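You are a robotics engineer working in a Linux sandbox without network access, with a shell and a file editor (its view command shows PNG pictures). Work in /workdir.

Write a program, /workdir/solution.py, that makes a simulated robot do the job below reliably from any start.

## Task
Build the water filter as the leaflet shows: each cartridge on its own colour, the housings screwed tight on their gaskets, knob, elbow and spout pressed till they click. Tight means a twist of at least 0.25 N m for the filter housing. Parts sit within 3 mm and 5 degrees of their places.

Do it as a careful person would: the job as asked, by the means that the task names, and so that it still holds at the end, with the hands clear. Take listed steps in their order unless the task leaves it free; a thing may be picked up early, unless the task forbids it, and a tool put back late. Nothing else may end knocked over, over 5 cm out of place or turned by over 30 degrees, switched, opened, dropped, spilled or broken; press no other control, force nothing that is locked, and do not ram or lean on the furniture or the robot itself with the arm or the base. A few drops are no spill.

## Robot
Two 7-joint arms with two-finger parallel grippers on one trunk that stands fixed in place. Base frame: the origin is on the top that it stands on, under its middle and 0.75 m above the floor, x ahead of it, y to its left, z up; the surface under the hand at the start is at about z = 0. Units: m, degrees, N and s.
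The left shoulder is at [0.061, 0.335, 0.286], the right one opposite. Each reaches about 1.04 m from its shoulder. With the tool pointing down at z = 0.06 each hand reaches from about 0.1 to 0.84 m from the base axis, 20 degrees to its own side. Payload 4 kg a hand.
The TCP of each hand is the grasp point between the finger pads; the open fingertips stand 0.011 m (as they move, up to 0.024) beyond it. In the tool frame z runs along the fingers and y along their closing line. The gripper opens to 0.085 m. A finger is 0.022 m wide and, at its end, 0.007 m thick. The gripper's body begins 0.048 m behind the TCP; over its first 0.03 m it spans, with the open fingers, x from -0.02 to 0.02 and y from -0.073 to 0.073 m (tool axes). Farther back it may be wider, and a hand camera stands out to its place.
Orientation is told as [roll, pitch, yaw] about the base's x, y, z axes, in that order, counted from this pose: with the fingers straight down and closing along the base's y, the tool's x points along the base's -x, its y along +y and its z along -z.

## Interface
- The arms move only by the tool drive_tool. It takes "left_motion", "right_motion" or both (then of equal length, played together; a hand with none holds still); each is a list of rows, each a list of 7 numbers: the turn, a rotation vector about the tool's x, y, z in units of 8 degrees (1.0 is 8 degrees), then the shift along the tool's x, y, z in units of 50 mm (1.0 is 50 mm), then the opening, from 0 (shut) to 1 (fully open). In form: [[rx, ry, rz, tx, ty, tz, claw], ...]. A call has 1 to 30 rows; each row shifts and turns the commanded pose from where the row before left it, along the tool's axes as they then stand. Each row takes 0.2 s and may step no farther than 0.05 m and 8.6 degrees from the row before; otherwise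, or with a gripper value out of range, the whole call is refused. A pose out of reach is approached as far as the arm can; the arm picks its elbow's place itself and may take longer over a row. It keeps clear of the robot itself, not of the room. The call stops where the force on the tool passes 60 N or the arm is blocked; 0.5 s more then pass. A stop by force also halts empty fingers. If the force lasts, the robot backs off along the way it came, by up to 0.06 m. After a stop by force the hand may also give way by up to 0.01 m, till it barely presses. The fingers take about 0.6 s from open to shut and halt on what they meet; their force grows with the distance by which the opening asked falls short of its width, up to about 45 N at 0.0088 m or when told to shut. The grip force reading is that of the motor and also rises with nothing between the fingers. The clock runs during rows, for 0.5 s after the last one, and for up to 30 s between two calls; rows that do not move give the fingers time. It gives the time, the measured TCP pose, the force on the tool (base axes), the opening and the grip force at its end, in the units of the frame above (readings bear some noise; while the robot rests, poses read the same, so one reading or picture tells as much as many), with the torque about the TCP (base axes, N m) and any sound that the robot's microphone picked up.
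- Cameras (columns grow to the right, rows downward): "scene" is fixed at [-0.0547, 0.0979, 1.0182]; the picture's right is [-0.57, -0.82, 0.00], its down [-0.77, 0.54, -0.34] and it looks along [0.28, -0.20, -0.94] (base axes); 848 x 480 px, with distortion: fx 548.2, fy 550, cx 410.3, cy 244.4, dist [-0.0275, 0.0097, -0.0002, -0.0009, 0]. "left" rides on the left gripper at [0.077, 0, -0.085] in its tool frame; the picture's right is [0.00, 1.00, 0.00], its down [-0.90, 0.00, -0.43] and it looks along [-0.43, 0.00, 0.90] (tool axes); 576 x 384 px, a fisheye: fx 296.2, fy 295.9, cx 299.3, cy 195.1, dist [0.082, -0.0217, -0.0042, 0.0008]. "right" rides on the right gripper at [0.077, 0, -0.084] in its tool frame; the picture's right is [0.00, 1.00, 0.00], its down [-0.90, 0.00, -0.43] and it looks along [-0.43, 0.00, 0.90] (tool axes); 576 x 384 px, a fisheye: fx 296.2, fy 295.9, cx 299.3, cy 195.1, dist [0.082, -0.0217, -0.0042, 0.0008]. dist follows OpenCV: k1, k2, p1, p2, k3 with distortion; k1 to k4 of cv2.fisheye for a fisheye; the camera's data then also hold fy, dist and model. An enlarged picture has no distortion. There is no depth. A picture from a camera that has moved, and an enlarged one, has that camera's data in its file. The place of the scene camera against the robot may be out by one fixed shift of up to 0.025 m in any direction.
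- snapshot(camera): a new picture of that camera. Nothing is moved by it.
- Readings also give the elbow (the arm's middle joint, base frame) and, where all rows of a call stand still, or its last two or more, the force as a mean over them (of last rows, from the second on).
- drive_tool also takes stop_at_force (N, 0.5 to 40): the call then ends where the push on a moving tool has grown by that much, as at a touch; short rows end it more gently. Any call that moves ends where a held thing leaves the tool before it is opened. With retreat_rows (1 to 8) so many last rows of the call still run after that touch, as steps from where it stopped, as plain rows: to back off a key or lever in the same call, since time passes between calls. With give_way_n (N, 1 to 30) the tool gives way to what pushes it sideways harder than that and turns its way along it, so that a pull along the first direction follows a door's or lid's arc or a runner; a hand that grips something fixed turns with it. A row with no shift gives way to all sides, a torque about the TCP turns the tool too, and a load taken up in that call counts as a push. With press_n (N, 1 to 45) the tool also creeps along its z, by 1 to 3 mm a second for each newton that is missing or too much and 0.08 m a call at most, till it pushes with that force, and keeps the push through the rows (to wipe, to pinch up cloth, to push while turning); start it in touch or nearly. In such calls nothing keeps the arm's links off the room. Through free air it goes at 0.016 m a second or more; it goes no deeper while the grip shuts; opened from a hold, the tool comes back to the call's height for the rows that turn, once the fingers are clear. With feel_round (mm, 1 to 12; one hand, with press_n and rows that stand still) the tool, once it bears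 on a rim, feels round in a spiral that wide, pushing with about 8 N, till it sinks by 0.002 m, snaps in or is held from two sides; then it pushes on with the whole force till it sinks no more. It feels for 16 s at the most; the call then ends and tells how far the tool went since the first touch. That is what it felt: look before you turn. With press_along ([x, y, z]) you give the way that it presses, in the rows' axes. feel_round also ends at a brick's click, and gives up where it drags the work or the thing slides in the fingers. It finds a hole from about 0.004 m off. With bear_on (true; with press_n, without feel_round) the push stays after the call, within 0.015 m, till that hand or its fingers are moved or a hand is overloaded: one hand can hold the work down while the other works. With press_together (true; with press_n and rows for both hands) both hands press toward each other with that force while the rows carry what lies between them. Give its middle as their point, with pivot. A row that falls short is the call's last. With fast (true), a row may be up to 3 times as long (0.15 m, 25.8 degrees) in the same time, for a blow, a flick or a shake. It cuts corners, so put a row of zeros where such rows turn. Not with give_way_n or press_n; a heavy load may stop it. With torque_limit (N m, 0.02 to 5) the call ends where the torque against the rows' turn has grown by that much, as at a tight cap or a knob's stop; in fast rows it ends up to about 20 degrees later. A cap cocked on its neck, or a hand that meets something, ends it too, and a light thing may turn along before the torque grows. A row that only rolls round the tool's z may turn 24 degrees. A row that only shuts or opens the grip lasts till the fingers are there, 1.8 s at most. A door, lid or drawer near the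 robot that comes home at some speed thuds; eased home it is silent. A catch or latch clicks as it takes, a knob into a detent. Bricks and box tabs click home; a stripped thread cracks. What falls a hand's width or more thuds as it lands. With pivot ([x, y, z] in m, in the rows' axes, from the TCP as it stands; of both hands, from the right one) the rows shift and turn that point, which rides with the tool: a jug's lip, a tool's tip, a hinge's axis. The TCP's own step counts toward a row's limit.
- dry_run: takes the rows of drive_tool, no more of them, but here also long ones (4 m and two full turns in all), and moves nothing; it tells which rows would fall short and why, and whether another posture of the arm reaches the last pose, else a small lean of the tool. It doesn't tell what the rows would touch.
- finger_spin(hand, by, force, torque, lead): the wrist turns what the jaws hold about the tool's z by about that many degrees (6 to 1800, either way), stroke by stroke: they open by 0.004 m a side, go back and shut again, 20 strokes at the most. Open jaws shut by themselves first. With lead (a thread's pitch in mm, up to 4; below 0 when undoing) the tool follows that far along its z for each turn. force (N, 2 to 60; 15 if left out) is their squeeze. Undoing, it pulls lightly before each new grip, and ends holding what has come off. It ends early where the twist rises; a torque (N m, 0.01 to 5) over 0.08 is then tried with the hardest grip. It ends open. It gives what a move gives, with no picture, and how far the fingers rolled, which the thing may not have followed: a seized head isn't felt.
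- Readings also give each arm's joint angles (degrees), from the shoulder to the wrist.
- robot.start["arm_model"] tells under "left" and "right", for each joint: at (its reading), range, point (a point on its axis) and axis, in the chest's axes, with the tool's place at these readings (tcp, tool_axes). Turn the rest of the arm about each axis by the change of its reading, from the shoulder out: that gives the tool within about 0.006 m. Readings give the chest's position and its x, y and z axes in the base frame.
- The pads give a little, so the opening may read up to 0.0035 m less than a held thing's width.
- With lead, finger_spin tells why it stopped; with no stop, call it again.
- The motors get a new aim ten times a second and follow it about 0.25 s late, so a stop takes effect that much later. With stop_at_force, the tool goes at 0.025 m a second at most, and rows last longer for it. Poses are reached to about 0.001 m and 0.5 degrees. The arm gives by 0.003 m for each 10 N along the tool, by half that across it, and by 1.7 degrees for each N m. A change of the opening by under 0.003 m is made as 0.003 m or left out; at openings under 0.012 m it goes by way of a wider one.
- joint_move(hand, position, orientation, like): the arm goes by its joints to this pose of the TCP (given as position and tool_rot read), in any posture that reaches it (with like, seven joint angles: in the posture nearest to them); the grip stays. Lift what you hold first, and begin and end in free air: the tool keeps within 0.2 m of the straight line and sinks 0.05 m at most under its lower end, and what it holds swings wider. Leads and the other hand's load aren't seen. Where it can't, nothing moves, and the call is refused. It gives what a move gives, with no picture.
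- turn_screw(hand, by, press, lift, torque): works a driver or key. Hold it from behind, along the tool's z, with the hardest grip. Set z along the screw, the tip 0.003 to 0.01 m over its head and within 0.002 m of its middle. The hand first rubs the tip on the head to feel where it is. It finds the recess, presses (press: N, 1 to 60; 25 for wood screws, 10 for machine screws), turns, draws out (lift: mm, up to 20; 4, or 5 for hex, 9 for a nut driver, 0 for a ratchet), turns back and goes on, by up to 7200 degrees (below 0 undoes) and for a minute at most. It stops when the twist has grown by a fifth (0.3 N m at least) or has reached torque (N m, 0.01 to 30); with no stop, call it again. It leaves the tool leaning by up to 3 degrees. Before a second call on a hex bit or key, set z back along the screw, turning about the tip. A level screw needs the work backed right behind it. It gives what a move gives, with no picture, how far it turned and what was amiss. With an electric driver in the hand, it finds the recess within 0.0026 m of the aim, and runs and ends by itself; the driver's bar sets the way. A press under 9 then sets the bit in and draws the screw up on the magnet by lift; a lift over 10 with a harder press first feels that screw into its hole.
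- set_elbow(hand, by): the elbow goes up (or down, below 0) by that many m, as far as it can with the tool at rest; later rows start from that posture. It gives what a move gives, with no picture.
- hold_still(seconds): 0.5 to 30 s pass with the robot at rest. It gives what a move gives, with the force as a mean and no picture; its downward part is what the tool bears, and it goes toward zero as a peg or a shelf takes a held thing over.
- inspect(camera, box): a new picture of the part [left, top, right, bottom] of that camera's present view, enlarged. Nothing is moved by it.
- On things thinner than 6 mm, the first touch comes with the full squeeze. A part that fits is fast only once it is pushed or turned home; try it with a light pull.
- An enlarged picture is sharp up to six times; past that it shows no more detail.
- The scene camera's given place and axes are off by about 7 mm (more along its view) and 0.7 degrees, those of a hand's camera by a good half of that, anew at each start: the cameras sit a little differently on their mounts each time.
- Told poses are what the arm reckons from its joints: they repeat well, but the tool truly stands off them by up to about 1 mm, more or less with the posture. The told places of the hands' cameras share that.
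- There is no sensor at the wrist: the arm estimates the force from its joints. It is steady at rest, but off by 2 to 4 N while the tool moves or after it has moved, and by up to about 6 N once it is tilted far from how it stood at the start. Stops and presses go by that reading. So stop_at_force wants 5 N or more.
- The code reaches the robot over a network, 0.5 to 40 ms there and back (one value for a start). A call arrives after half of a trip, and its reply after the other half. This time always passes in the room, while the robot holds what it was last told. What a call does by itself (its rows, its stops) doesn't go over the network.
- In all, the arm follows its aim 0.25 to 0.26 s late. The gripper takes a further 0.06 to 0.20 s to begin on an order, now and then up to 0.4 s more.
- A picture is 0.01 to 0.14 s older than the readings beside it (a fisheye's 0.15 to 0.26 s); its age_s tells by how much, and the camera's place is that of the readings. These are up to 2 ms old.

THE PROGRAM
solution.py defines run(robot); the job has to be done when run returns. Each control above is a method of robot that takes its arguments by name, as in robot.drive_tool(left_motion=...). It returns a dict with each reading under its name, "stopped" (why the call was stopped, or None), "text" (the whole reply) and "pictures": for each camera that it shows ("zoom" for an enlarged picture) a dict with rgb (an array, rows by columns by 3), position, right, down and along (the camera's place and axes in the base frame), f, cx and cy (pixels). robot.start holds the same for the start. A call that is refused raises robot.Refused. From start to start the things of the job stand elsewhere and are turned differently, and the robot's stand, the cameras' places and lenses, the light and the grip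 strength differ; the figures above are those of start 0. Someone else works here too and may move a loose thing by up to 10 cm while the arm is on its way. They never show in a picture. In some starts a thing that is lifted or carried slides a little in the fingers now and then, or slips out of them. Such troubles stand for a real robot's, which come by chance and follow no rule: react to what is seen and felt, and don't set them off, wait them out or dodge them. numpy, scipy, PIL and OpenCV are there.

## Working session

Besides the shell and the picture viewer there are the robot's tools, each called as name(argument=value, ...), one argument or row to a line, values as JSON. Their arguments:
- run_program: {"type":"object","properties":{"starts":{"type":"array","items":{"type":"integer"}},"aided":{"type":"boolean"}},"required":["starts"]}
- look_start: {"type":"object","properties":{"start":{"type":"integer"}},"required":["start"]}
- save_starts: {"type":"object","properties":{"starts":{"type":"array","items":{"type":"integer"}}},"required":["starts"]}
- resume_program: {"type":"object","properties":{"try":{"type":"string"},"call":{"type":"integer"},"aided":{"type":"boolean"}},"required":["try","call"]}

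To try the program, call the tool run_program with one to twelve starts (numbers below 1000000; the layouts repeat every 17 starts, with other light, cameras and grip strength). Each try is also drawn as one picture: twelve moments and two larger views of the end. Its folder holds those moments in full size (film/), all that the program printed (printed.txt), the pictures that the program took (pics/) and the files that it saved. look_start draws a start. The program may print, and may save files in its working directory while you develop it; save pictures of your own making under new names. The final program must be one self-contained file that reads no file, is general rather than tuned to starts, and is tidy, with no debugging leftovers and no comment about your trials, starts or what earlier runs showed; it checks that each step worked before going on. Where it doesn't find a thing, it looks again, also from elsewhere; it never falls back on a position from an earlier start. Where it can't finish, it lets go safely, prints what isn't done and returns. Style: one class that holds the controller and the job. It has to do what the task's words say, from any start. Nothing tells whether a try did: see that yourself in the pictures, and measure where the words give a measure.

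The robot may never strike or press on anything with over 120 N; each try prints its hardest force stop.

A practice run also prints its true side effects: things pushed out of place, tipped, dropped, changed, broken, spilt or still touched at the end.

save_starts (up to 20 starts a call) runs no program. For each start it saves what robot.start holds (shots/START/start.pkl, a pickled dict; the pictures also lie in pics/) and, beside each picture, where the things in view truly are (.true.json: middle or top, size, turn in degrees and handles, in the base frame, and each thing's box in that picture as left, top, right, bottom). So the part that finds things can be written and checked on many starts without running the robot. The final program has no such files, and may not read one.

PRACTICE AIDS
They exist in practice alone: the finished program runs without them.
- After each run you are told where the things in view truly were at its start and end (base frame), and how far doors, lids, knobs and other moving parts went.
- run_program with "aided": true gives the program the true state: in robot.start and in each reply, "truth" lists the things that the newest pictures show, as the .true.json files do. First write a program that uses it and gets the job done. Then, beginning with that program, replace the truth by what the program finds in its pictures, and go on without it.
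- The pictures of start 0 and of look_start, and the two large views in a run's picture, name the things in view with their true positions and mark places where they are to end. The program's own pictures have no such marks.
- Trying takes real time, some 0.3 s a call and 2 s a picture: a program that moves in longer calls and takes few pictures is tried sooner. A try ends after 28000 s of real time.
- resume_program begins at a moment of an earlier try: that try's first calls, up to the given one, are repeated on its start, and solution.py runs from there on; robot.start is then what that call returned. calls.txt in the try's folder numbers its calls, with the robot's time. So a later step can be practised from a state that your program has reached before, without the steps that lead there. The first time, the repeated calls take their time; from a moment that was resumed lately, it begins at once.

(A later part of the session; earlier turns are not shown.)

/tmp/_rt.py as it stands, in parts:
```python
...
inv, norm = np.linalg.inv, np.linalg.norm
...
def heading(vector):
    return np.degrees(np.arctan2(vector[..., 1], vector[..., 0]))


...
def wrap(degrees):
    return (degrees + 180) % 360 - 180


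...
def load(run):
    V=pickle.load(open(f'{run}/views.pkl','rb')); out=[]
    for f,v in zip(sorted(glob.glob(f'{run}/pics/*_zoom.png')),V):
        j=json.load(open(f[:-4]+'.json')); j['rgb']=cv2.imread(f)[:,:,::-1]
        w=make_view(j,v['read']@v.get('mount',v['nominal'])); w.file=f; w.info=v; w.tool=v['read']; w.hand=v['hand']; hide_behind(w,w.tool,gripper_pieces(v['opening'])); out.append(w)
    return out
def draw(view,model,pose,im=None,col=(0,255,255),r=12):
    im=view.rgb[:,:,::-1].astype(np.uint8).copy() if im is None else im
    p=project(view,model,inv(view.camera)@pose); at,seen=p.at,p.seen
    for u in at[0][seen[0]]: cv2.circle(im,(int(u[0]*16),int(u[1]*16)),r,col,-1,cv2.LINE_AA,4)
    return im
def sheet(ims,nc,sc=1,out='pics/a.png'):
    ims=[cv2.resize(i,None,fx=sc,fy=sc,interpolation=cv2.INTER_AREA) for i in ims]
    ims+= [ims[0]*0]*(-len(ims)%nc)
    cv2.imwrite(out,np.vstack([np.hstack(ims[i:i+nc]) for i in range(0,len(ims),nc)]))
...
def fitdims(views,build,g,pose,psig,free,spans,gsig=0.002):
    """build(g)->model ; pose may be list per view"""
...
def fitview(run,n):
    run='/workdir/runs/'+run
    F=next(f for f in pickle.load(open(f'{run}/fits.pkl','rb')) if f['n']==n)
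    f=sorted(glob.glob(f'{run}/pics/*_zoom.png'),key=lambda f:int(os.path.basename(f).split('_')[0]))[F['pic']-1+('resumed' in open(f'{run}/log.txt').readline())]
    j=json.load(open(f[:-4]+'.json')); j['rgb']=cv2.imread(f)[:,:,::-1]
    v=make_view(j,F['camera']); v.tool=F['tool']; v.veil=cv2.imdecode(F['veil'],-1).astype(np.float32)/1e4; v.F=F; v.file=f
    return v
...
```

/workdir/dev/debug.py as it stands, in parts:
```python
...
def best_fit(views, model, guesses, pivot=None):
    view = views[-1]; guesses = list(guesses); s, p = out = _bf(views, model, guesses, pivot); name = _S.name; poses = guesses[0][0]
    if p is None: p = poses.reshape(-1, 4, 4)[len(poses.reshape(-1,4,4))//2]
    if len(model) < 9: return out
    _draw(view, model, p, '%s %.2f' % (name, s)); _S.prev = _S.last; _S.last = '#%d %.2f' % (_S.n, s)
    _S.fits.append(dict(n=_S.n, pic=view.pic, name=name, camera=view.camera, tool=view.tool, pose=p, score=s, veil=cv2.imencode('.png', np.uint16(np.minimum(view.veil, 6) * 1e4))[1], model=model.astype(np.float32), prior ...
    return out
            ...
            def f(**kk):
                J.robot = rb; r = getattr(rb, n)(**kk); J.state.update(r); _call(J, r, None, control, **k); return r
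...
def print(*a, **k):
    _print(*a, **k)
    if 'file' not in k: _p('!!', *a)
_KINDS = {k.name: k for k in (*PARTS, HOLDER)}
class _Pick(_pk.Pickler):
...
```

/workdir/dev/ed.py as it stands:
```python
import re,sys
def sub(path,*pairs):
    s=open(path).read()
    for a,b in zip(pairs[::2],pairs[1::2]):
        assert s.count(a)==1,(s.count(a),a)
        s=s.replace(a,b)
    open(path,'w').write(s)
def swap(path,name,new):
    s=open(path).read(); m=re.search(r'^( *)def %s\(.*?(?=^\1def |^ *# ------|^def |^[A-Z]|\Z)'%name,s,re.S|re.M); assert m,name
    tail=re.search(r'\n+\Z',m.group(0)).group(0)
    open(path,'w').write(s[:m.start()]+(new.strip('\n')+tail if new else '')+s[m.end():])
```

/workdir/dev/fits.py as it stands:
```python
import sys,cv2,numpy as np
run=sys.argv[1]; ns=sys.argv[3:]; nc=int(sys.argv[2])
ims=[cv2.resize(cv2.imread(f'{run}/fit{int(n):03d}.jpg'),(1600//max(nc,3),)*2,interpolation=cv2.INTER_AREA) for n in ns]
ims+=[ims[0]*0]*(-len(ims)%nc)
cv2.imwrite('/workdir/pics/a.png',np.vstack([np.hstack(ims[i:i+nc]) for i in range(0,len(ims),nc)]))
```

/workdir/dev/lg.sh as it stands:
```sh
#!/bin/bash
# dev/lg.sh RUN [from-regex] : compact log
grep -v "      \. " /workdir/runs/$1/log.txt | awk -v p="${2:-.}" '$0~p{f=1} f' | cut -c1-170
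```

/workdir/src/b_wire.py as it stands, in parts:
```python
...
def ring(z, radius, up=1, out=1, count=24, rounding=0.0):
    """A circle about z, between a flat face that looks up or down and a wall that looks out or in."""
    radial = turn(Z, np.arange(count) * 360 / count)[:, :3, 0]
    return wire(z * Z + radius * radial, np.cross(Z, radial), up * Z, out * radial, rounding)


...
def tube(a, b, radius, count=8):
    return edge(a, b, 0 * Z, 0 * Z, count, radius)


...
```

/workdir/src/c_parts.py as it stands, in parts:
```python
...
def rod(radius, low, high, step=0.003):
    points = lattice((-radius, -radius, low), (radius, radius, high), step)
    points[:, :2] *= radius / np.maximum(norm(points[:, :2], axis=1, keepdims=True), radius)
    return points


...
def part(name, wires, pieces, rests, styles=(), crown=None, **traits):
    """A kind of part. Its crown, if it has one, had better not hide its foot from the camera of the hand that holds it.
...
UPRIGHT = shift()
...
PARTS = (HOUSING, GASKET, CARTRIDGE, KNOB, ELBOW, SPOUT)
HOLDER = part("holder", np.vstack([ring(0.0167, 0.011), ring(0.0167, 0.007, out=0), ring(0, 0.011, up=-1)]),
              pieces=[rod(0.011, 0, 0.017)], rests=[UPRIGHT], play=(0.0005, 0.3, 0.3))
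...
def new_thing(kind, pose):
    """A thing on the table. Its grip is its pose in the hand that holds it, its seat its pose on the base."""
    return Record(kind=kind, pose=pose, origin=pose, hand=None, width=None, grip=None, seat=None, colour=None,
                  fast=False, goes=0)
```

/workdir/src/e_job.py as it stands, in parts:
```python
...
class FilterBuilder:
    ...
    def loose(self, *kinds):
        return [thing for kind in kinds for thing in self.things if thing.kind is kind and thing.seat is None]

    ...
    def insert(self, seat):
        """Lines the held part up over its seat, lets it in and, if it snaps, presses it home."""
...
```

```bash
cd /workdir; for s in 70 74 78 81 82 84; do echo "== $s"; dev/lg.sh 032_start$s | grep -E '!!|False d|push_home|strip_down|forget|END|press (low|firm|None)' | head -20; dev/lg.sh 032_start$s | awk '/INSTALL/{k=$3} /examine/&&(k=="elbow"||k=="spout"){print k,$4,$5,$6,$7,$8,$9}'; done
```

```text
== 70
 343.6   strip_down
1009.1    follow base #101 0.00 False d (0.0 0.0 0.0|0.0 0.0 0.0)
1237.0 END cpu 136
elbow 0.63 (-0.1 0.4 29.3|0.6 -0.2 -0.8)
spout 0.42 (0.4 2.9 32.1|3.6 -0.4 -2.4)
== 74
 316.2   strip_down
 360.6    forget gasket [0.292  0.1073 0.0972]
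 361.9 !! gasket: it slipped out of the fingers
 785.4    follow housing #87 0.00 False d (0.0 0.0 0.0|0.0 0.0 0.0)
 785.4    forget housing [ 0.2478 -0.5498  0.0307]
 785.4 !! housing: the housing isn't where it was
1342.6 END cpu 152
elbow 0.55 (-0.8 0.3 29.2|0.8 1.0 -1.9)
spout 0.33 (-0.5 1.3 35.8|0.9 0.1 -0.2)
== 78
1150.4 END cpu 111
elbow 0.61 (-0.2 0.7 29.3|0.7 -0.1 -1.2)
spout 0.46 (-0.5 -0.4 30.8|-0.3 0.0 -2.3)
== 81
 156.3    follow holder #4 0.00 False d (0.0 0.0 0.0|0.0 0.0 0.0)
 162.3    follow holder #5 0.00 False d (0.0 0.0 0.0|0.0 0.0 0.0)
 168.5    follow holder #6 0.00 False d (0.0 0.0 0.0|0.0 0.0 0.0)
 174.6    follow holder #7 0.00 False d (0.0 0.0 0.0|0.0 0.0 0.0)
1156.0 END cpu 118
elbow 0.64 (-0.4 -0.0 29.4|-0.5 0.2 -1.7)
spout 0.34 (0.2 -0.6 31.7|-0.3 -0.1 -1.2)
== 82
1264.2 END cpu 120
elbow 0.48 (-0.1 0.2 29.7|0.5 -0.3 -0.9)
spout 0.38 (-0.3 0.1 30.4|0.1 0.1 0.4)
== 84
 147.8    follow holder #4 0.00 False d (0.0 0.0 0.0|0.0 0.0 0.0)
 281.6   strip_down
 920.0    follow housing #96 0.00 False d (0.0 0.0 0.0|0.0 0.0 0.0)
 920.0    forget housing [ 0.2683 -0.4737  0.0298]
 920.0 !! housing: the housing isn't where it was
1215.0 END cpu 123
elbow 0.75 (0.8 -0.4 29.3|-0.6 -1.3 0.2)
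spout 0.36 (-0.2 -0.2 30.9|-0.1 0.2 -0.0)
```

View /workdir/runs/032_start70/film.png

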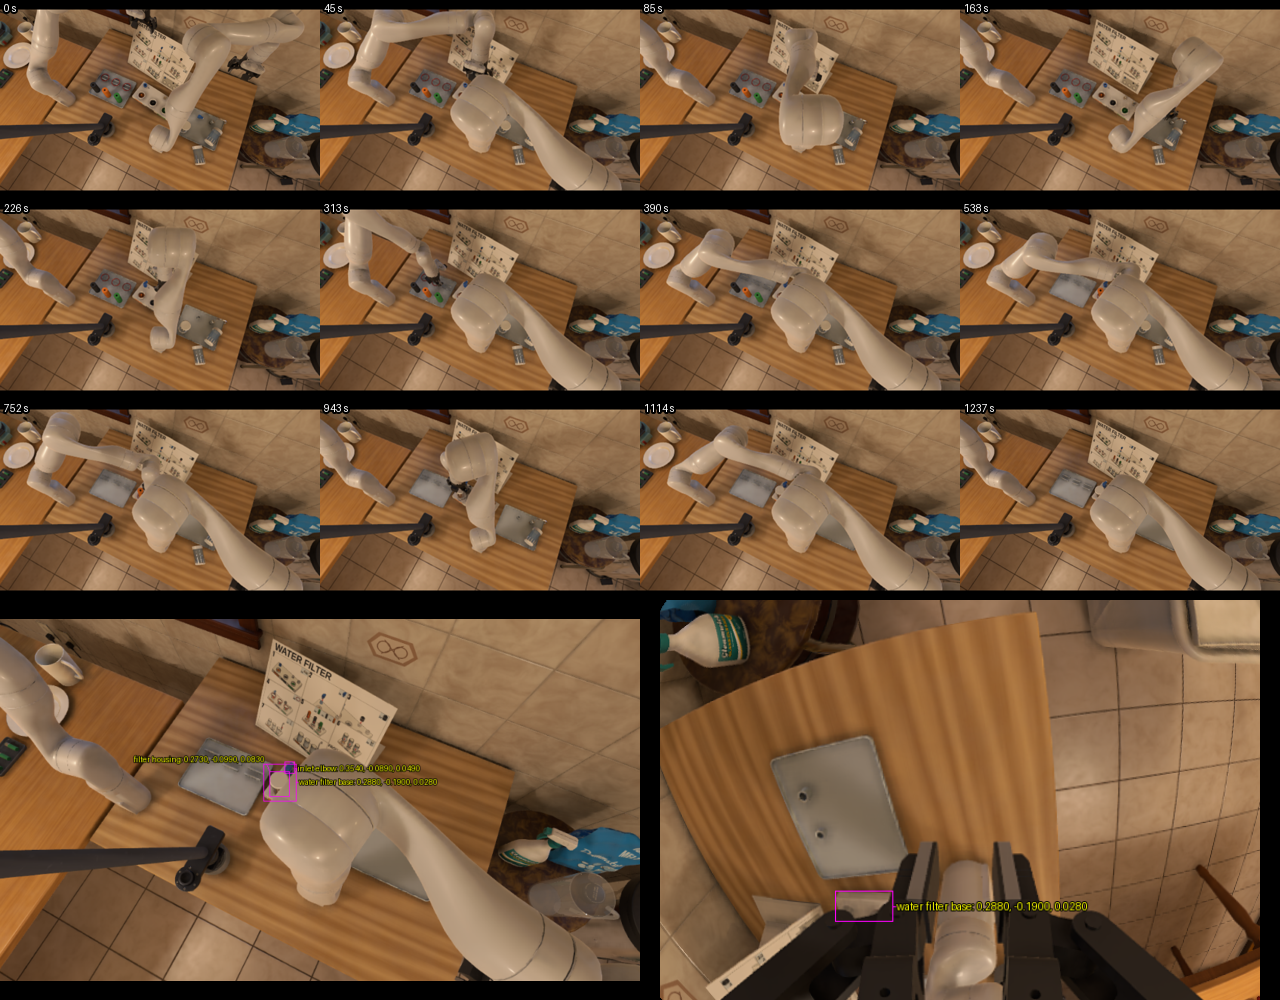

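```bash
cd /workdir && dev/lg.sh 032_start81 | sed -n '/INSTALL elbow/,/INSTALL knob/p'; dev/lg.sh 032_start84 | sed -n '/INSTALL elbow/,/INSTALL knob/p'; dev/lg.sh 032_start70 "INSTALL spout"; python3 dev/fits.py runs/032_start81 3 3 4 7 && cp pics/a.png pics/b.png && python3 dev/fits.py runs/032_start84 3 3 4 5 && python3 -c "
import cv2,numpy as np
a=cv2.imread('pics/b.png');b=cv2.imread('pics/a.png');cv2.imwrite('pics/a.png',np.vstack([a,b]))"
```

```text
  87.5 INSTALL elbow
  95.5   found housing [ 0.2529 -0.3692  0.053 ] lean 0 0.62  pic 11
  95.5   found housing [ 0.2529 -0.4556  0.0524] lean 0 0.55  pic 11
  95.5   found knob [ 0.3554 -0.3652  0.014 ] lean 0 0.67  pic 11
  95.5   found elbow [ 0.3555 -0.4392  0.0226] lean 0 0.74  pic 11
  95.5   found spout [ 0.3558 -0.5359  0.0724] lean 2 0.44  pic 11
 113.8   found housing [ 0.2378 -0.6124  0.0281] lean 89 0.47  pic 12
 129.6   found gasket [0.3469 0.1548 0.0122] lean 0 0.75  pic 13
 129.6   found gasket [0.3468 0.239  0.012 ] lean 0 0.74  pic 13
 129.6   found gasket [0.3469 0.0708 0.0126] lean 0 0.71  pic 13
 129.6   found cartridge [0.2463 0.2394 0.0442] lean 0 0.78 [ 0.1236 -0.2094  1.1461] pic 13
 129.6   found cartridge [0.2463 0.1549 0.0446] lean 0 0.72 [ 0.5953 -1.0465  1.4253] pic 13
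 129.6   found cartridge [0.2466 0.0706 0.0453] lean 0 0.63 [-0.6522 -0.7901  1.4727] pic 13
 129.6   plan elbow right cost 1.3 tilt 26 w 0.035 [ 0.3555 -0.4392  0.0226] lean 0 
 143.6    follow elbow #2 0.68 True d (1.0 0.6 0.0|0.1 0.0 -0.3)
 149.3    follow elbow #3 0.60 True d (-0.1 -0.4 0.0|-0.3 -0.1 0.7)
 152.2   draw_out
 156.3    follow holder #4 0.00 False d (0.0 0.0 0.0|0.0 0.0 0.0)
 162.3    follow holder #5 0.00 False d (0.0 0.0 0.0|0.0 0.0 0.0)
 168.5    follow holder #6 0.00 False d (0.0 0.0 0.0|0.0 0.0 0.0)
 174.6    follow holder #7 0.00 False d (0.0 0.0 0.0|0.0 0.0 0.0)
 174.6   insert
 181.7    load #8 0.66 True d (0.1 -0.5 -0.2|0.5 0.5 -0.2)
 181.7    follow base #9 0.64 True d (0.1 -0.3 -0.1|0.1 -0.0 0.1)
 187.6    load #10 0.63 True d (0.2 -0.0 -0.2|0.2 0.4 0.0)
 187.6    follow base #11 0.62 True d (-0.0 0.0 -0.1|0.0 -0.0 -0.0)
 204.9    press clicked
 208.8    follow base #12 0.63 True d (-0.0 -0.0 -0.0|-0.0 0.0 -0.0)
 208.8    examine #13 0.64 (-0.4 -0.0 29.4|-0.5 0.2 -1.7) lean 0.5 True
 208.8 INSTALL knob
  85.8 INSTALL elbow
  93.8   found housing [ 0.252  -0.3695  0.0523] lean 0 0.65  pic 11
  93.8   found housing [ 0.2683 -0.4737  0.0298] lean 90 0.59  pic 11
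  93.8   found housing [ 0.1352 -0.4498  0.0283] lean 90 0.54  pic 11
  93.8   found knob [ 0.3546 -0.3654  0.0131] lean 0 0.75  pic 11
  93.8   found elbow [ 0.3545 -0.4394  0.0218] lean 0 0.76  pic 11
  93.8   found spout [ 0.3549 -0.5363  0.0716] lean 2 0.52  pic 11
 121.2   found gasket [0.3318 0.2385 0.0113] lean 0 0.74  pic 13
 121.2   found gasket [0.3341 0.1542 0.0115] lean 0 0.71  pic 13
 121.2   found gasket [0.3363 0.0701 0.0119] lean 0 0.69  pic 13
 121.2   found cartridge [0.2336 0.1516 0.0436] lean 0 0.68 [ 0.6568 -0.9822  1.3865] pic 13
 121.2   found cartridge [0.2311 0.2365 0.0432] lean 0 0.65 [ 0.0953 -0.0304  1.1416] pic 13
 121.2   found cartridge [0.236  0.0675 0.0443] lean 0 0.64 [-0.5475 -0.7732  1.4177] pic 13
 121.2   plan elbow right cost 1.4 tilt 14 w 0.018 [ 0.3545 -0.4394  0.0218] lean 0 
 136.7    follow elbow #2 0.72 True d (-0.2 1.2 0.0|0.1 -0.0 -0.2)
 141.0    follow elbow #3 0.65 True d (0.0 0.6 0.0|-0.1 -0.1 0.2)
 143.8   draw_out
 147.8    follow holder #4 0.00 False d (0.0 0.0 0.0|0.0 0.0 0.0)
 153.8    follow holder #5 0.21 True d (-0.8 -0.2 -0.1|0.0 0.0 -0.0)
 153.8   insert
 159.1    load #6 0.59 True d (-0.0 -0.2 -0.0|0.2 0.2 -0.0)
 159.1    follow base #7 0.72 True d (-0.6 -0.2 -0.0|0.0 -0.0 -0.0)
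 163.8    load #8 0.58 True d (0.1 0.0 0.0|-0.0 0.3 -0.1)
 163.8    follow base #9 0.70 True d (-0.1 -0.2 -0.1|0.0 -0.0 0.0)
 180.0    press clicked
 183.9    follow base #10 0.74 True d (-0.0 0.2 -0.0|0.0 -0.0 -0.0)
 183.9    examine #11 0.75 (0.8 -0.4 29.3|-0.6 -1.3 0.2) lean 1.5 True
 183.9 INSTALL knob
1159.1 INSTALL spout
1159.1   plan spout right cost 4.8 tilt 6 w 0.009 [ 0.3061 -0.5865  0.0726] lean 2 
1177.8    follow spout #107 0.47 True d (-1.2 1.4 0.0|0.0 -0.1 0.1)
1185.0    follow spout #108 0.45 True d (0.4 -0.5 0.1|0.1 0.0 0.9)
1187.7   draw_out
1191.7    follow holder #109 0.68 True d (0.2 -0.2 0.0|0.1 -0.0 0.0)
1191.7   insert
1201.4    load #110 0.34 True d (0.4 -0.2 -0.1|0.2 0.4 -0.1)
1201.4    follow base #111 0.83 True d (-0.2 0.0 0.0|0.0 -0.0 0.2)
1206.0    load #112 0.29 True d (0.6 0.1 -0.2|-0.1 0.6 -0.1)
1206.0    follow base #113 0.86 True d (0.2 0.1 -0.0|-0.0 0.0 -0.0)
1214.5    press clicked
1220.6    follow base #114 0.81 True d (-0.1 1.6 -0.0|-0.0 0.0 0.1)
1220.6    examine #115 0.42 (0.4 2.9 32.1|3.6 -0.4 -2.4) lean 3.6 True
1237.0 END cpu 136
```

View /workdir/pics/a.png

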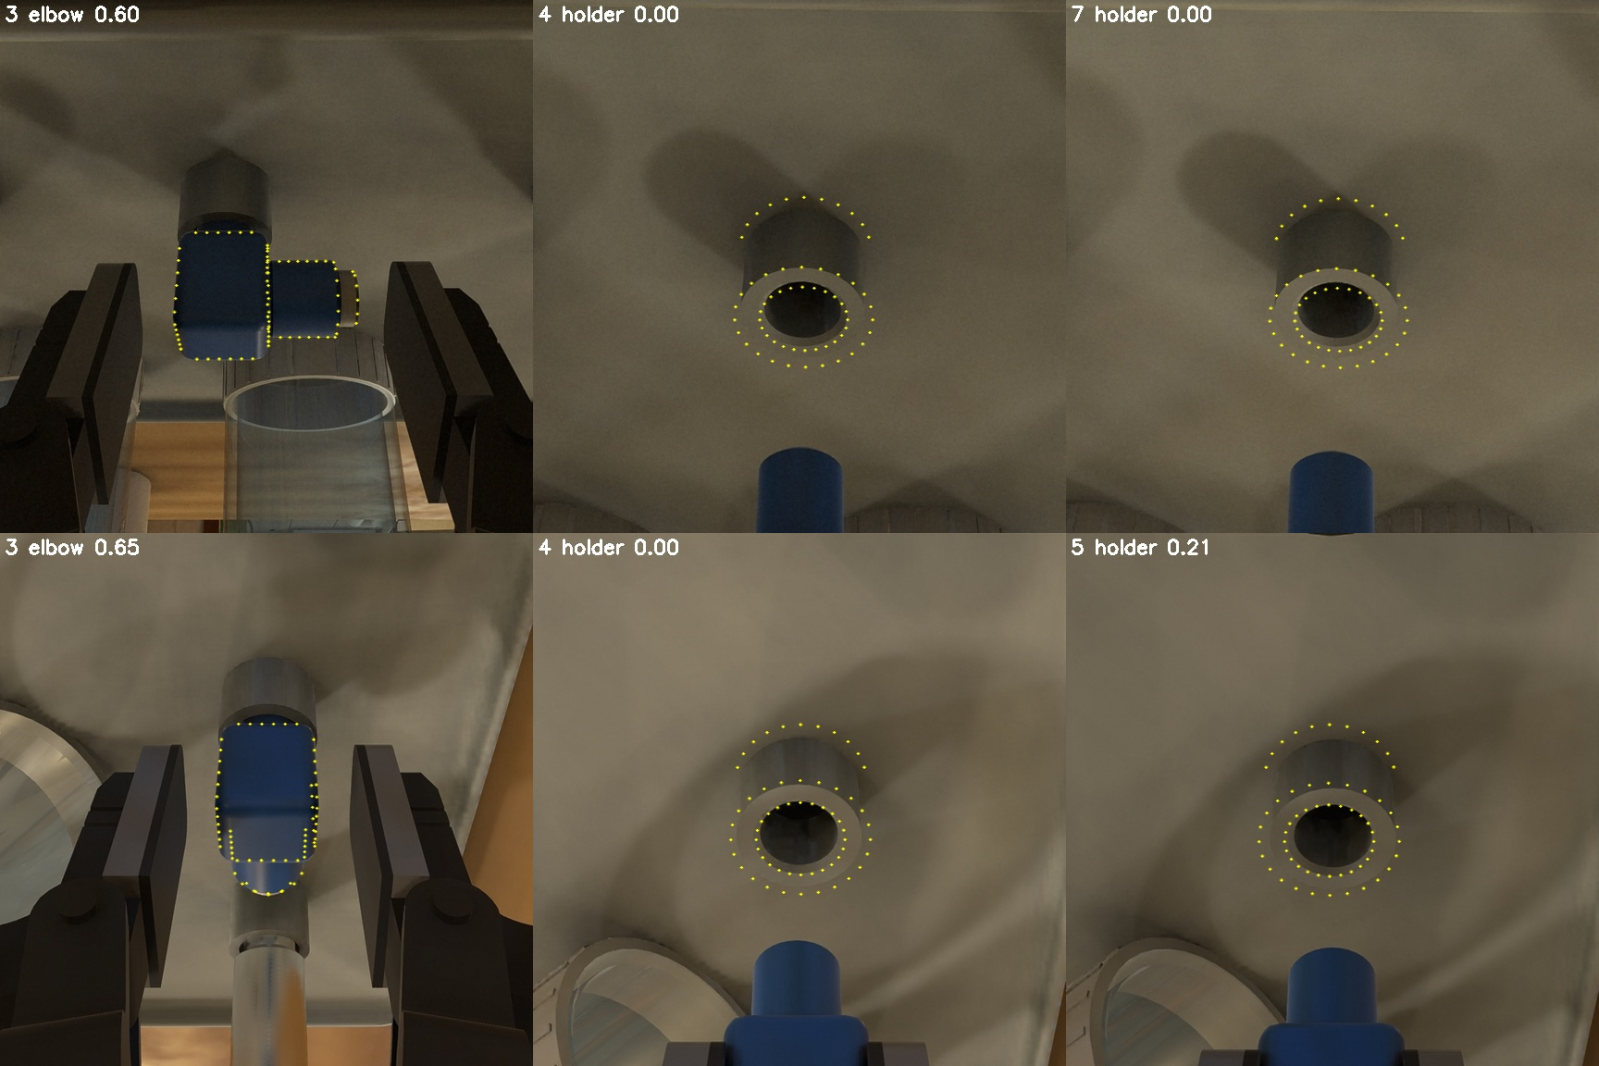

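```bash
cd /workdir && cat dev/tools.py | head -70; cat dev/r.sh; grep -n HOLDER src/*.py; grep -h "follow holder" runs/02[36]*/log.txt runs/032*/log.txt | awk '{print $1,$5}' | sort -n | tr '\n' ';'
```

```text
import pickle,json,glob,sys,os
np.set_printoptions(precision=4,suppress=True,linewidth=200)
def load(run):
    V=pickle.load(open(f'{run}/views.pkl','rb')); out=[]
    for f,v in zip(sorted(glob.glob(f'{run}/pics/*_zoom.png')),V):
        j=json.load(open(f[:-4]+'.json')); j['rgb']=cv2.imread(f)[:,:,::-1]
        w=make_view(j,v['read']@v.get('mount',v['nominal'])); w.file=f; w.info=v; w.tool=v['read']; w.hand=v['hand']; hide_behind(w,w.tool,gripper_pieces(v['opening'])); out.append(w)
    return out
def draw(view,model,pose,im=None,col=(0,255,255),r=12):
    im=view.rgb[:,:,::-1].astype(np.uint8).copy() if im is None else im
    p=project(view,model,inv(view.camera)@pose); at,seen=p.at,p.seen
    for u in at[0][seen[0]]: cv2.circle(im,(int(u[0]*16),int(u[1]*16)),r,col,-1,cv2.LINE_AA,4)
    return im
def sheet(ims,nc,sc=1,out='pics/a.png'):
    ims=[cv2.resize(i,None,fx=sc,fy=sc,interpolation=cv2.INTER_AREA) for i in ims]
    ims+= [ims[0]*0]*(-len(ims)%nc)
    cv2.imwrite(out,np.vstack([np.hstack(ims[i:i+nc]) for i in range(0,len(ims),nc)]))
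def onplane(view,u,pose,axis,val):
    c=inv(pose)@view.camera; d=c[:3,:3]@np.append((np.array(u,float)-view.centre)/view.f,1)
    return c[:3,3]+d*(val-c[axis,3])/d[axis]
def truth(s):
    th={}
    for c in ('scene','left','right'):
        for o in json.load(open(f'/workdir/shots/{s}/pics/000_{c}.true.json'))['things']: th[(o['name'],tuple(o['centre']))]=o
    return list(th.values())
def told(f,corr=np.zeros(6)):
    j=json.load(open(f[:-4]+'.json')); j['rgb']=cv2.imread(f)[:,:,::-1]
    v=make_view(j,camera_pose(j)@moved(np.eye(4),corr)); v.file=f; return v
def fitdims(views,build,g,pose,psig,free,spans,gsig=0.002):
    """build(g)->model ; pose may be list per view"""
    K=list(free); x=np.zeros(6+len(K)); sig=np.r_[np.maximum(psig,1e-7),[gsig]*len(K)]
    def M(x): return build({**g,**{k:g[k]+d for k,d in zip(K,x[6:])}}),moved(pose,x[:6])
    for span in spans:
        J,O,W,S=[],[],[],[]
        ms=[M(x+e) for e in 1e-6*np.eye(len(x)+1,len(x),-1)]
        for v in views:
            pr=[(q.at,q.tangents,q.depth,q.seen) for q in (project(v,m,inv(v.camera)@p) for m,p in ms)]
            at,t,d,seen=[a[0] for a in pr[0]]; u=np.flatnonzero(seen)
            if getattr(v,'mask',None) is not None: u=u[v.mask[at[u,1].astype(int),at[u,0].astype(int)]==0]
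            if len(u)<5: continue
            n=t[u,::-1]*[1,-1]/norm(t[u],axis=1,keepdims=True); w=max(span*v.f/np.median(d[u]),2)
            o,wt=nearest_edges(v,at[u],n,w)
            J.append(np.array([((p[0][0][u]-at[u])*n).sum(1)/1e-6 for p in pr[1:]]).T); O.append(o); W.append(wt); S.append(np.full(len(u),w))
        J,O,W,S=map(np.concatenate,(J,O,W,S)); st=np.zeros(len(x))
        for part in (1,.7,.5,.35,.25,.25):
            tr=W/(1+((O-J@st)/(part*S))**2)**2/(0.4*S)**2
            st=np.linalg.solve(J.T@(tr[:,None]*J)+np.diag(sig**-2),J.T@(tr*O)-x/sig**2)
        x+=st
    print('share %.2f'%np.mean((W>.2)&(abs(O-J@st)<.6*S)),'pose',(x[:3]*1e3).round(2),np.degrees(x[3:6]).round(2),{k:round(float(g[k]+d)*1e3,2) for k,d in zip(K,x[6:])})
    return M(x)
def fitview(run,n):
    run='/workdir/runs/'+run
    F=next(f for f in pickle.load(open(f'{run}/fits.pkl','rb')) if f['n']==n)
    f=sorted(glob.glob(f'{run}/pics/*_zoom.png'),key=lambda f:int(os.path.basename(f).split('_')[0]))[F['pic']-1+('resumed' in open(f'{run}/log.txt').readline())]
    j=json.load(open(f[:-4]+'.json')); j['rgb']=cv2.imread(f)[:,:,::-1]
    v=make_view(j,F['camera']); v.tool=F['tool']; v.veil=cv2.imdecode(F['veil'],-1).astype(np.float32)/1e4; v.F=F; v.file=f
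    return v
#!/bin/bash
cd /workdir; cat src/[a-e]_*.py dev/tools.py $1 > /tmp/_t.py; shift; python3 /tmp/_t.py "$@"
src/c_parts.py:196:HOLDER = part("holder", np.vstack([ring(0.0167, 0.011), ring(0.0167, 0.007, out=0), ring(0, 0.011, up=-1)]),
src/c_parts.py:221:            if thing.kind is not HOLDER and not (kind is GASKET and thing.kind.name == "base"):
src/e_job.py:161:        holders = self.loose(HOLDER) if lean(pose) < 9 else ()
src/e_job.py:566:            self.things.append(new_thing(HOLDER, thing.origin))
138.4 0.27;140.1 0.24;145.4 0.25;147.2 0.24;147.8 0.00;148.9 0.21;153.8 0.21;154.2 0.22;155.5 0.26;156.3 0.00;162.3 0.00;168.5 0.00;170.2 0.27;174.6 0.00;187.8 0.25;216.9 0.29;1108.7 0.67;1111.7 0.61;1145.8 0.69;1161.7 0.68;1171.7 0.59;1191.7 0.68;1213.7 0.67;1218.4 0.61;1273.2 0.63;1290.3 0.58;1299.8 0.65;
```

```bash
cd /workdir && cat > /tmp/h.py <<'E'
ims=[]
def build(g): return np.vstack([ring(g['h'], g['ro']), ring(g['h'], g['ri'], out=0), ring(0, g['ro'], up=-1), tube((0,0,.002),(0,0,g['h']-.002),g['ro'],4)])
for run in sorted(os.listdir('runs')):
    if not run.startswith('032'): continue
    F=pickle.load(open(f'runs/{run}/fits.pkl','rb')); H=[f['n'] for f in F if f['name']=='holder']
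    for n,g in ((H[0],dict(h=.0145,ro=.0100,ri=.0063)),(H[-1],dict(h=.0167,ro=.011,ri=.007))):
        v=fitview(run,n); p=v.F['prior']; print(run,n,(p[:3,3]*1e3).round(1),end=' ')
        m,q=fitdims([v],build,g,p,[.002,.002,.0003,0,0,0],g,np.geomspace(.002,.0004,8)); ims.append(draw(v,m,q))
sheet(ims,4,.5)
E
dev/r.sh /tmp/h.py
```

```text
032_start70 4 [ 306.7 -480.2    3.8] share 0.69 pose [-1.7   0.69  0.03] [ 0. -0. -0.] {'h': 13.8, 'ro': 9.61, 'ri': 6.08}
032_start70 109 [ 304.9 -559.7    4.1] share 0.91 pose [ 0.2  -0.13  0.  ] [ 0. -0.  0.] {'h': 16.96, 'ro': 11.0, 'ri': 7.27}
032_start74 4 [ 305.2 -479.3    3.5] share 0.72 pose [ 0.32 -0.73  0.01] [0. 0. 0.] {'h': 13.28, 'ro': 9.94, 'ri': 6.19}
032_start74 119 [ 305.5 -560.1    3.7] share 0.94 pose [-0.12  0.01  0.  ] [ 0. -0.  0.] {'h': 16.9, 'ro': 11.01, 'ri': 7.27}
032_start78 4 [ 355.4 -430.4    3.7] share 0.67 pose [ 0.18  0.79 -0.01] [ 0. -0. -0.] {'h': 14.0, 'ro': 9.29, 'ri': 6.13}
032_start78 105 [ 355.2 -510.     3.8] share 0.96 pose [-0.19 -0.17  0.  ] [0. 0. 0.] {'h': 16.94, 'ro': 11.02, 'ri': 7.3}
032_start81 4 [ 356.3 -430.4    3.6] share 0.75 pose [-0.68  0.24  0.01] [ 0. -0.  0.] {'h': 13.89, 'ro': 9.41, 'ri': 6.15}
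032_start81 108 [ 355.2 -510.2    3.8] share 0.78 pose [-0.24 -0.22  0.  ] [ 0. -0.  0.] {'h': 16.08, 'ro': 11.03, 'ri': 7.19}
032_start82 4 [ 310.7 -465.8    3.7] share 0.58 pose [-1.49 -1.16  0.03] [ 0. -0.  0.] {'h': 13.63, 'ro': 9.32, 'ri': 6.14}
032_start82 108 [ 310.3 -547.1    3.7] share 0.91 pose [-0.19  0.13 -0.  ] [ 0. -0.  0.] {'h': 16.45, 'ro': 10.88, 'ri': 7.17}
032_start84 4 [ 354.3 -429.1    2.9] share 0.70 pose [-0.28 -1.13  0.01] [ 0. -0.  0.] {'h': 13.56, 'ro': 9.84, 'ri': 6.18}
032_start84 113 [ 354.1 -510.6    3.1] share 0.82 pose [ 0.36 -0.03 -0.  ] [-0.  0.  0.] {'h': 16.2, 'ro': 11.02, 'ri': 7.19}
```

View /workdir/pics/a.png

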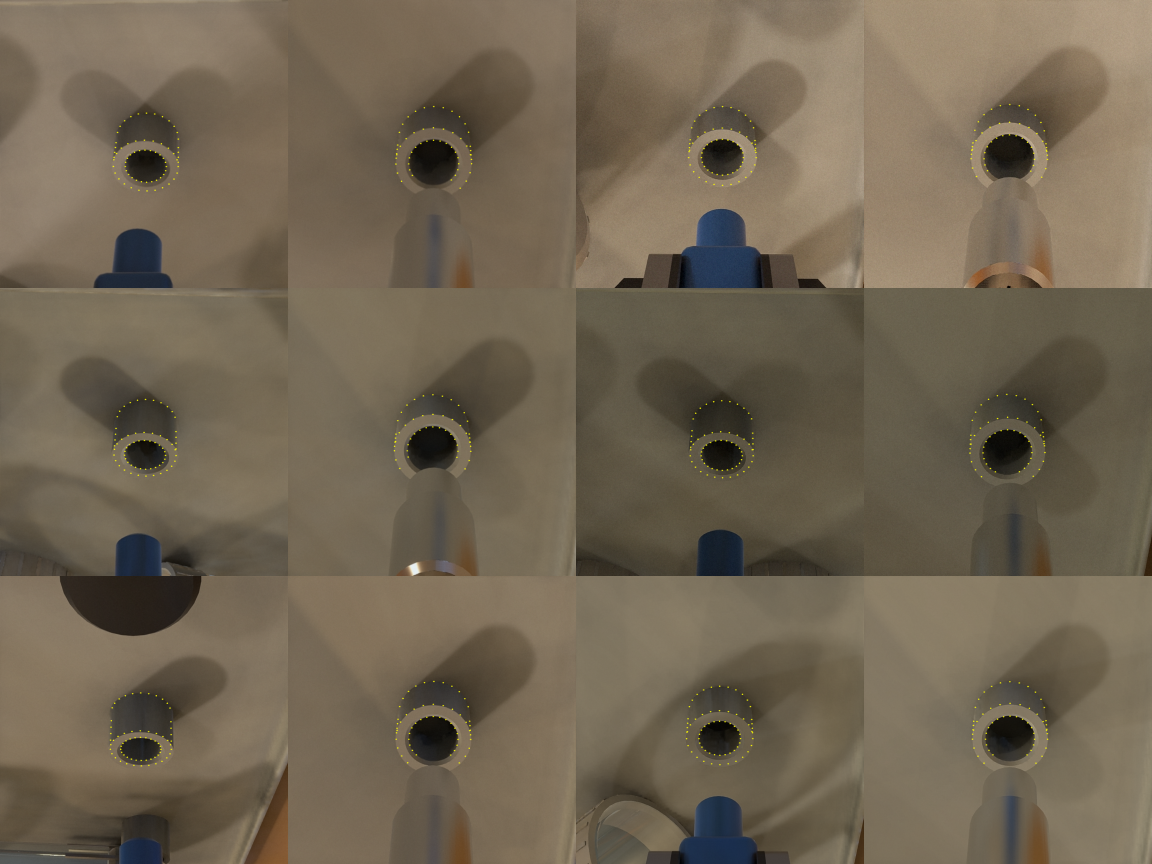

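```bash
cd /workdir && cat > /tmp/e3.py <<'E'
import sys; sys.path.insert(0,'/workdir/dev')
from ed import *
J='/workdir/src/e_job.py'; C='/workdir/src/c_parts.py'
sub(C,'''HOLDER = part("holder", np.vstack([ring(0.0167, 0.011), ring(0.0167, 0.007, out=0), ring(0, 0.011, up=-1)]),
              pieces=[rod(0.011, 0, 0.017)], rests=[UPRIGHT], play=(0.0005, 0.3, 0.3))
''','''HOLDERS = {name: part("holder", np.vstack([ring(height, radius), ring(height, bore, out=0), ring(0, radius, up=-1)]),
                      pieces=[rod(radius, 0, height)], rests=[UPRIGHT], play=(0.0005, 0.3, 0.3))
           for name, height, radius, bore in (("elbow", 0.0138, 0.0096, 0.0062), ("spout", 0.0168, 0.011, 0.0072))}
''','if thing.kind is not HOLDER and','if thing.kind.name != "holder" and')
sub(J,'self.loose(HOLDER) if','self.loose(*HOLDERS.values()) if','new_thing(HOLDER, thing.origin)','new_thing(HOLDERS[thing.kind.name], thing.origin)')
sub('/workdir/dev/debug.py',"_KINDS = {k.name: k for k in (*PARTS, HOLDER)}","_KINDS = {**{k.name: k for k in PARTS}, 'holder': HOLDERS['spout'], 'holder2': HOLDERS['elbow']}")
E
python3 /tmp/e3.py; grep -n "HOLDER\b" dev/*.py; cat > /tmp/h.py <<'E'
for run in sorted(os.listdir('runs')):
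    if not (run[:3] in ('026','032','030')): continue
    F=pickle.load(open(f'runs/{run}/fits.pkl','rb')); S=[f for f in F if f['name']=='spout']
    if len(S)<4: continue
    ex=[l for l in open(f'runs/{run}/log.txt') if 'examine' in l][-1].split('(')[1].split(')')[0]
    def sp(p): return '%.1f'%wrap(heading(p[:,0])-180)
    def tl(p): return np.degrees(p[:2,2]).round(1)
    print(run,'prior',sp(S[0]['prior']),'look1',sp(S[0]['pose']),tl(S[0]['pose']),'look2',sp(S[1]['pose']),tl(S[1]['pose']),'grip',[ '%.1f'%heading((inv(S[2]['prior'])@s['pose'])[:,0]) for s in S[2:4]],'end',ex)
for run,n in (('032_start81',4),('032_start84',4),('032_start70',4),('032_start82',4)):
    v=fitview(run,n); print(run,best_fit([v],HOLDERS['elbow'].wires,[(v.F['prior'],(.006,.006,.0005,.3,.3,1))])[0])
E
dev/r.sh /tmp/h.py; sed -n '/INSTALL spout/,$p' runs/032_start70/log.txt | cut -c1-150 | head -60
```

```text
dev/plan.py:32:            if kind.snaps: J.things.append(new_thing(HOLDER,t.pose))
dev/sim.py:2:KN={k.name:k for k in (*PARTS,HOLDER)}
dev/sim.py:23:        if not k or k is HOLDER: continue
026_start51 prior 2.8 look1 1.6 [ 0.2 -2.9] look2 0.2 [ 0.2 -2.9] grip ['-0.1', '-0.5'] end 0.3 -0.4 31.6|-0.1 -0.2 -0.2
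026_start52 prior 1.1 look1 -1.3 [ 0.1 -3. ] look2 1.5 [-0.1 -2.9] grip ['0.2', '0.3'] end 0.4 -0.1 31.2|-0.1 -0.3 -1.2
026_start55 prior -1.2 look1 -0.2 [-0.1 -2.7] look2 0.5 [-0.1 -2.6] grip ['2.2', '89.8'] end -0.4 0.2 29.9|0.2 0.4 -0.9
026_start56 prior 3.4 look1 4.3 [ 0.1 -2.9] look2 7.1 [ 0.  -2.9] grip ['0.0', '-0.1'] end -0.7 0.0 29.4|-0.4 0.4 -1.3
026_start63 prior 1.7 look1 1.6 [ 0.2 -3. ] look2 2.2 [ 0.4 -2.9] grip ['0.1', '0.0'] end -0.1 -0.0 30.4|-0.0 0.2 0.3
030_start59 prior 0.8 look1 2.5 [ 0.2 -3.2] look2 3.3 [ 0.3 -3.1] grip ['-0.0', '-0.0'] end -0.3 -0.3 30.3|-0.4 0.4 2.4
032_start70 prior -0.0 look1 0.1 [-0.1 -3. ] look2 1.0 [ 0.  -3.1] grip ['0.1', '0.2'] end 0.4 2.9 32.1|3.6 -0.4 -2.4
032_start74 prior -0.8 look1 0.3 [ 0.  -3.1] look2 -0.3 [-0.1 -3.1] grip ['0.4', '0.6'] end -0.5 1.3 35.8|0.9 0.1 -0.2
032_start78 prior 0.6 look1 1.5 [ 0. -3.] look2 1.6 [-0.1 -3. ] grip ['0.2', '0.3'] end -0.5 -0.4 30.8|-0.3 0.0 -2.3
032_start81 prior 0.7 look1 1.6 [-0. -3.] look2 1.5 [ 0.1 -3.1] grip ['-0.3', '-0.4'] end 0.2 -0.6 31.7|-0.3 -0.1 -1.2
032_start82 prior -1.4 look1 1.6 [ 0. -3.] look2 1.7 [ 0.4 -3. ] grip ['-0.3', '-0.4'] end -0.3 0.1 30.4|0.1 0.1 0.4
032_start84 prior 0.8 look1 0.9 [-0.2 -3. ] look2 0.6 [-0.  -3.1] grip ['0.0', '0.0'] end -0.2 -0.2 30.9|-0.1 0.2 -0.0
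032_start81 0.4965881735591565
032_start84 0.5789631989042637
032_start70 0.5631973266601562
032_start82 0.6473037590414791
1159.1 INSTALL spout
1159.1   plan spout right cost 4.8 tilt 6 w 0.009 [ 0.3061 -0.5865  0.0726] lean 2 
1161.7       . d l 3 [245.9, -273.6, 220.5] F [-0.9, 0.6, 0.2] T -0.03 w 0.0695 q [-3, -40] 
1164.2       . j l 0 [521.9, 64.0, 337.0] F [-1.9, 0.3, 0.7] T 0.07 w 0.0695 q [0, -18] 
1166.8       . j l 0 [459.9, 420.5, 420.1] F [-0.8, 0.4, 0.1] T 0.1 w 0.0695 q [3, 4] 
1170.7       . j r 0 [158.0, -650.2, 286.4] F [-2.3, 0.4, -0.1] T -0.14 w 0.0692 q [2, 63] 
1174.5       . j r 0 [305.7, -563.5, 199.7] F [-2.7, -0.7, 0.7] T -0.21 w 0.0692 q [-2, 125] 
1175.2       . d r 1 [306.1, -562.3, 184.2] F [-2.0, -1.0, 0.8] T -0.14 w 0.0692 q [-2, 125] 
1176.8       . d r 3 [306.0, -562.6, 184.6] F [-1.5, -1.3, 0.4] T -0.14 w 0.0232 q [-2, 125] 
1177.8    follow spout #107 0.47 True d (-1.2 1.4 0.0|0.0 -0.1 0.1)
1178.9       . d r 1 [305.5, -561.7, 184.6] F [-1.6, -1.4, 0.3] T -0.26 w 0.0232 q [-2, 125] 
1179.6       . d r 1 [304.7, -562.1, 184.5] F [-1.5, -1.3, 0.1] T -0.24 w 0.0232 q [-1, 124] 
1179.6       . settled (-0.3 -0.1 0.2|0.1 0.1 0.3)
1182.1       . d r 10 [304.5, -561.5, 136.4] F [-1.0, 0.1, -0.4] T -0.21 w 0.0232 q [-1, 122] 8 
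1184.0       . d r 7 [304.9, -565.8, 101.7] F [-0.7, -0.9, 0.0] T -0.17 w 0.0232 q [0, 121] 8 
1185.0    follow spout #108 0.45 True d (0.4 -0.5 0.1|0.1 0.0 0.9)
1186.2       . d r 1 [304.8, -565.8, 101.8] F [-1.2, 0.0, 0.3] T -0.2 w 0.0232 q [-1, 123] 
1186.2       . settled (0.2 -0.2 0.1|-0.2 0.2 0.1)
1187.7       . d r 3 [304.8, -565.8, 101.9] F [-1.3, 0.1, 0.6] T -0.18 w 0.0087 q [-1, 123] 
1187.7   draw_out
1188.4       . d r 1 [305.2, -561.3, 101.7] F [-1.9, -0.6, 2.1] T -0.1 w 0.0087 q [3, 116] 8 
1190.7       . d r 9 [304.8, -561.6, 147.2] F [-1.5, -0.6, -1.1] T -0.18 w 0.0087 q [1, 119] 20 
1191.7    follow holder #109 0.68 True d (0.2 -0.2 0.0|0.1 -0.0 0.0)
1191.7   insert
1193.1       . d r 2 [304.9, -561.3, 180.9] F [-2.8, 0.3, -1.4] T -0.04 w 0.0087 q [0, 121] 
1196.7       . j r 0 [340.9, -434.8, 229.8] F [-0.8, 0.8, -0.7] T -0.27 w 0.0087 q [33, 121] 
1200.4       . j r 0 [314.1, -307.5, 180.3] F [-1.8, 0.2, 0.3] T -0.12 w 0.0087 q [73, 119] 
1201.4    load #110 0.34 True d (0.4 -0.2 -0.1|0.2 0.4 -0.1)
1201.4    follow base #111 0.83 True d (-0.2 0.0 0.0|0.0 -0.0 0.2)
1203.4       . d r 1 [314.2, -307.0, 177.9] F [-2.1, 0.8, 0.4] T -0.16 w 0.0087 q [74, 119] 
1203.4       . settled (-0.1 0.4 0.4|0.0 0.3 -0.1)
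1205.0       . d r 5 [313.4, -307.6, 154.2] F [-1.9, 2.0, -0.3] T -0.2 w 0.0087 q [84, 117] 8 
1206.0    load #112 0.29 True d (0.6 0.1 -0.2|-0.1 0.6 -0.1)
1206.0    follow base #113 0.86 True d (0.2 0.1 -0.0|-0.0 0.0 -0.0)
1207.8       . d r 1 [314.3, -307.2, 154.1] F [-2.1, 1.7, -0.4] T -0.18 w 0.0087 q [84, 117] 
1207.8       . settled (-0.4 0.1 0.2|0.1 0.2 -0.3)
1213.5       . d r 27 [312.8, -304.1, 130.1] F [-0.8, -7.9, -2.8] T 0.02 w 0.0087 q [114, 127] 7 row 25 (right hand): touch
1214.5       . d r 2 [314.9, -305.6, 127.9] F [1.4, 3.8, -2.4] T -0.07 w 0.0087 q [138, 148]  heard: snap
1214.5    press clicked
1216.4       . d r 3 [315.0, -305.6, 127.9] F [-1.2, 0.1, 0.3] T -0.05 w 0.0236 q [138, 148] 
1217.9       . d r 5 [307.1, -305.9, 161.7] F [-1.2, 0.7, -0.1] T -0.25 w 0.0236 q [134, 172] 
1219.6       . d r 6 [306.8, -306.5, 226.6] F [-1.2, 0.6, -0.8] T -0.12 w 0.0236 q [163, 175] 
1220.6    follow base #114 0.81 True d (-0.1 1.6 -0.0|-0.0 0.0 0.1)
1220.6    examine #115 0.42 (0.4 2.9 32.1|3.6 -0.4 -2.4) lean 3.6 True
1225.0       . j r 0 [297.2, -445.4, 244.4] F [-1.4, 0.9, -1.1] T -0.05 w 0.0236 q [127, 140] 
1228.8       . j r 0 [240.8, -548.5, 268.2] F [-0.6, 0.9, -1.3] T -0.14 w 0.0236 q [76, 80] 
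1232.3       . j r 0 [135.1, -621.7, 314.1] F [-1.1, 0.0, 0.7] T -0.09 w 0.0236 q [70, 44] 
1237.0       . j r 0 [-0.2, -629.5, 380.1] F [-1.4, 0.6, 0.0] T -0.14 w 0.0236 q [18, 1] 
1237.0 END cpu 136
```

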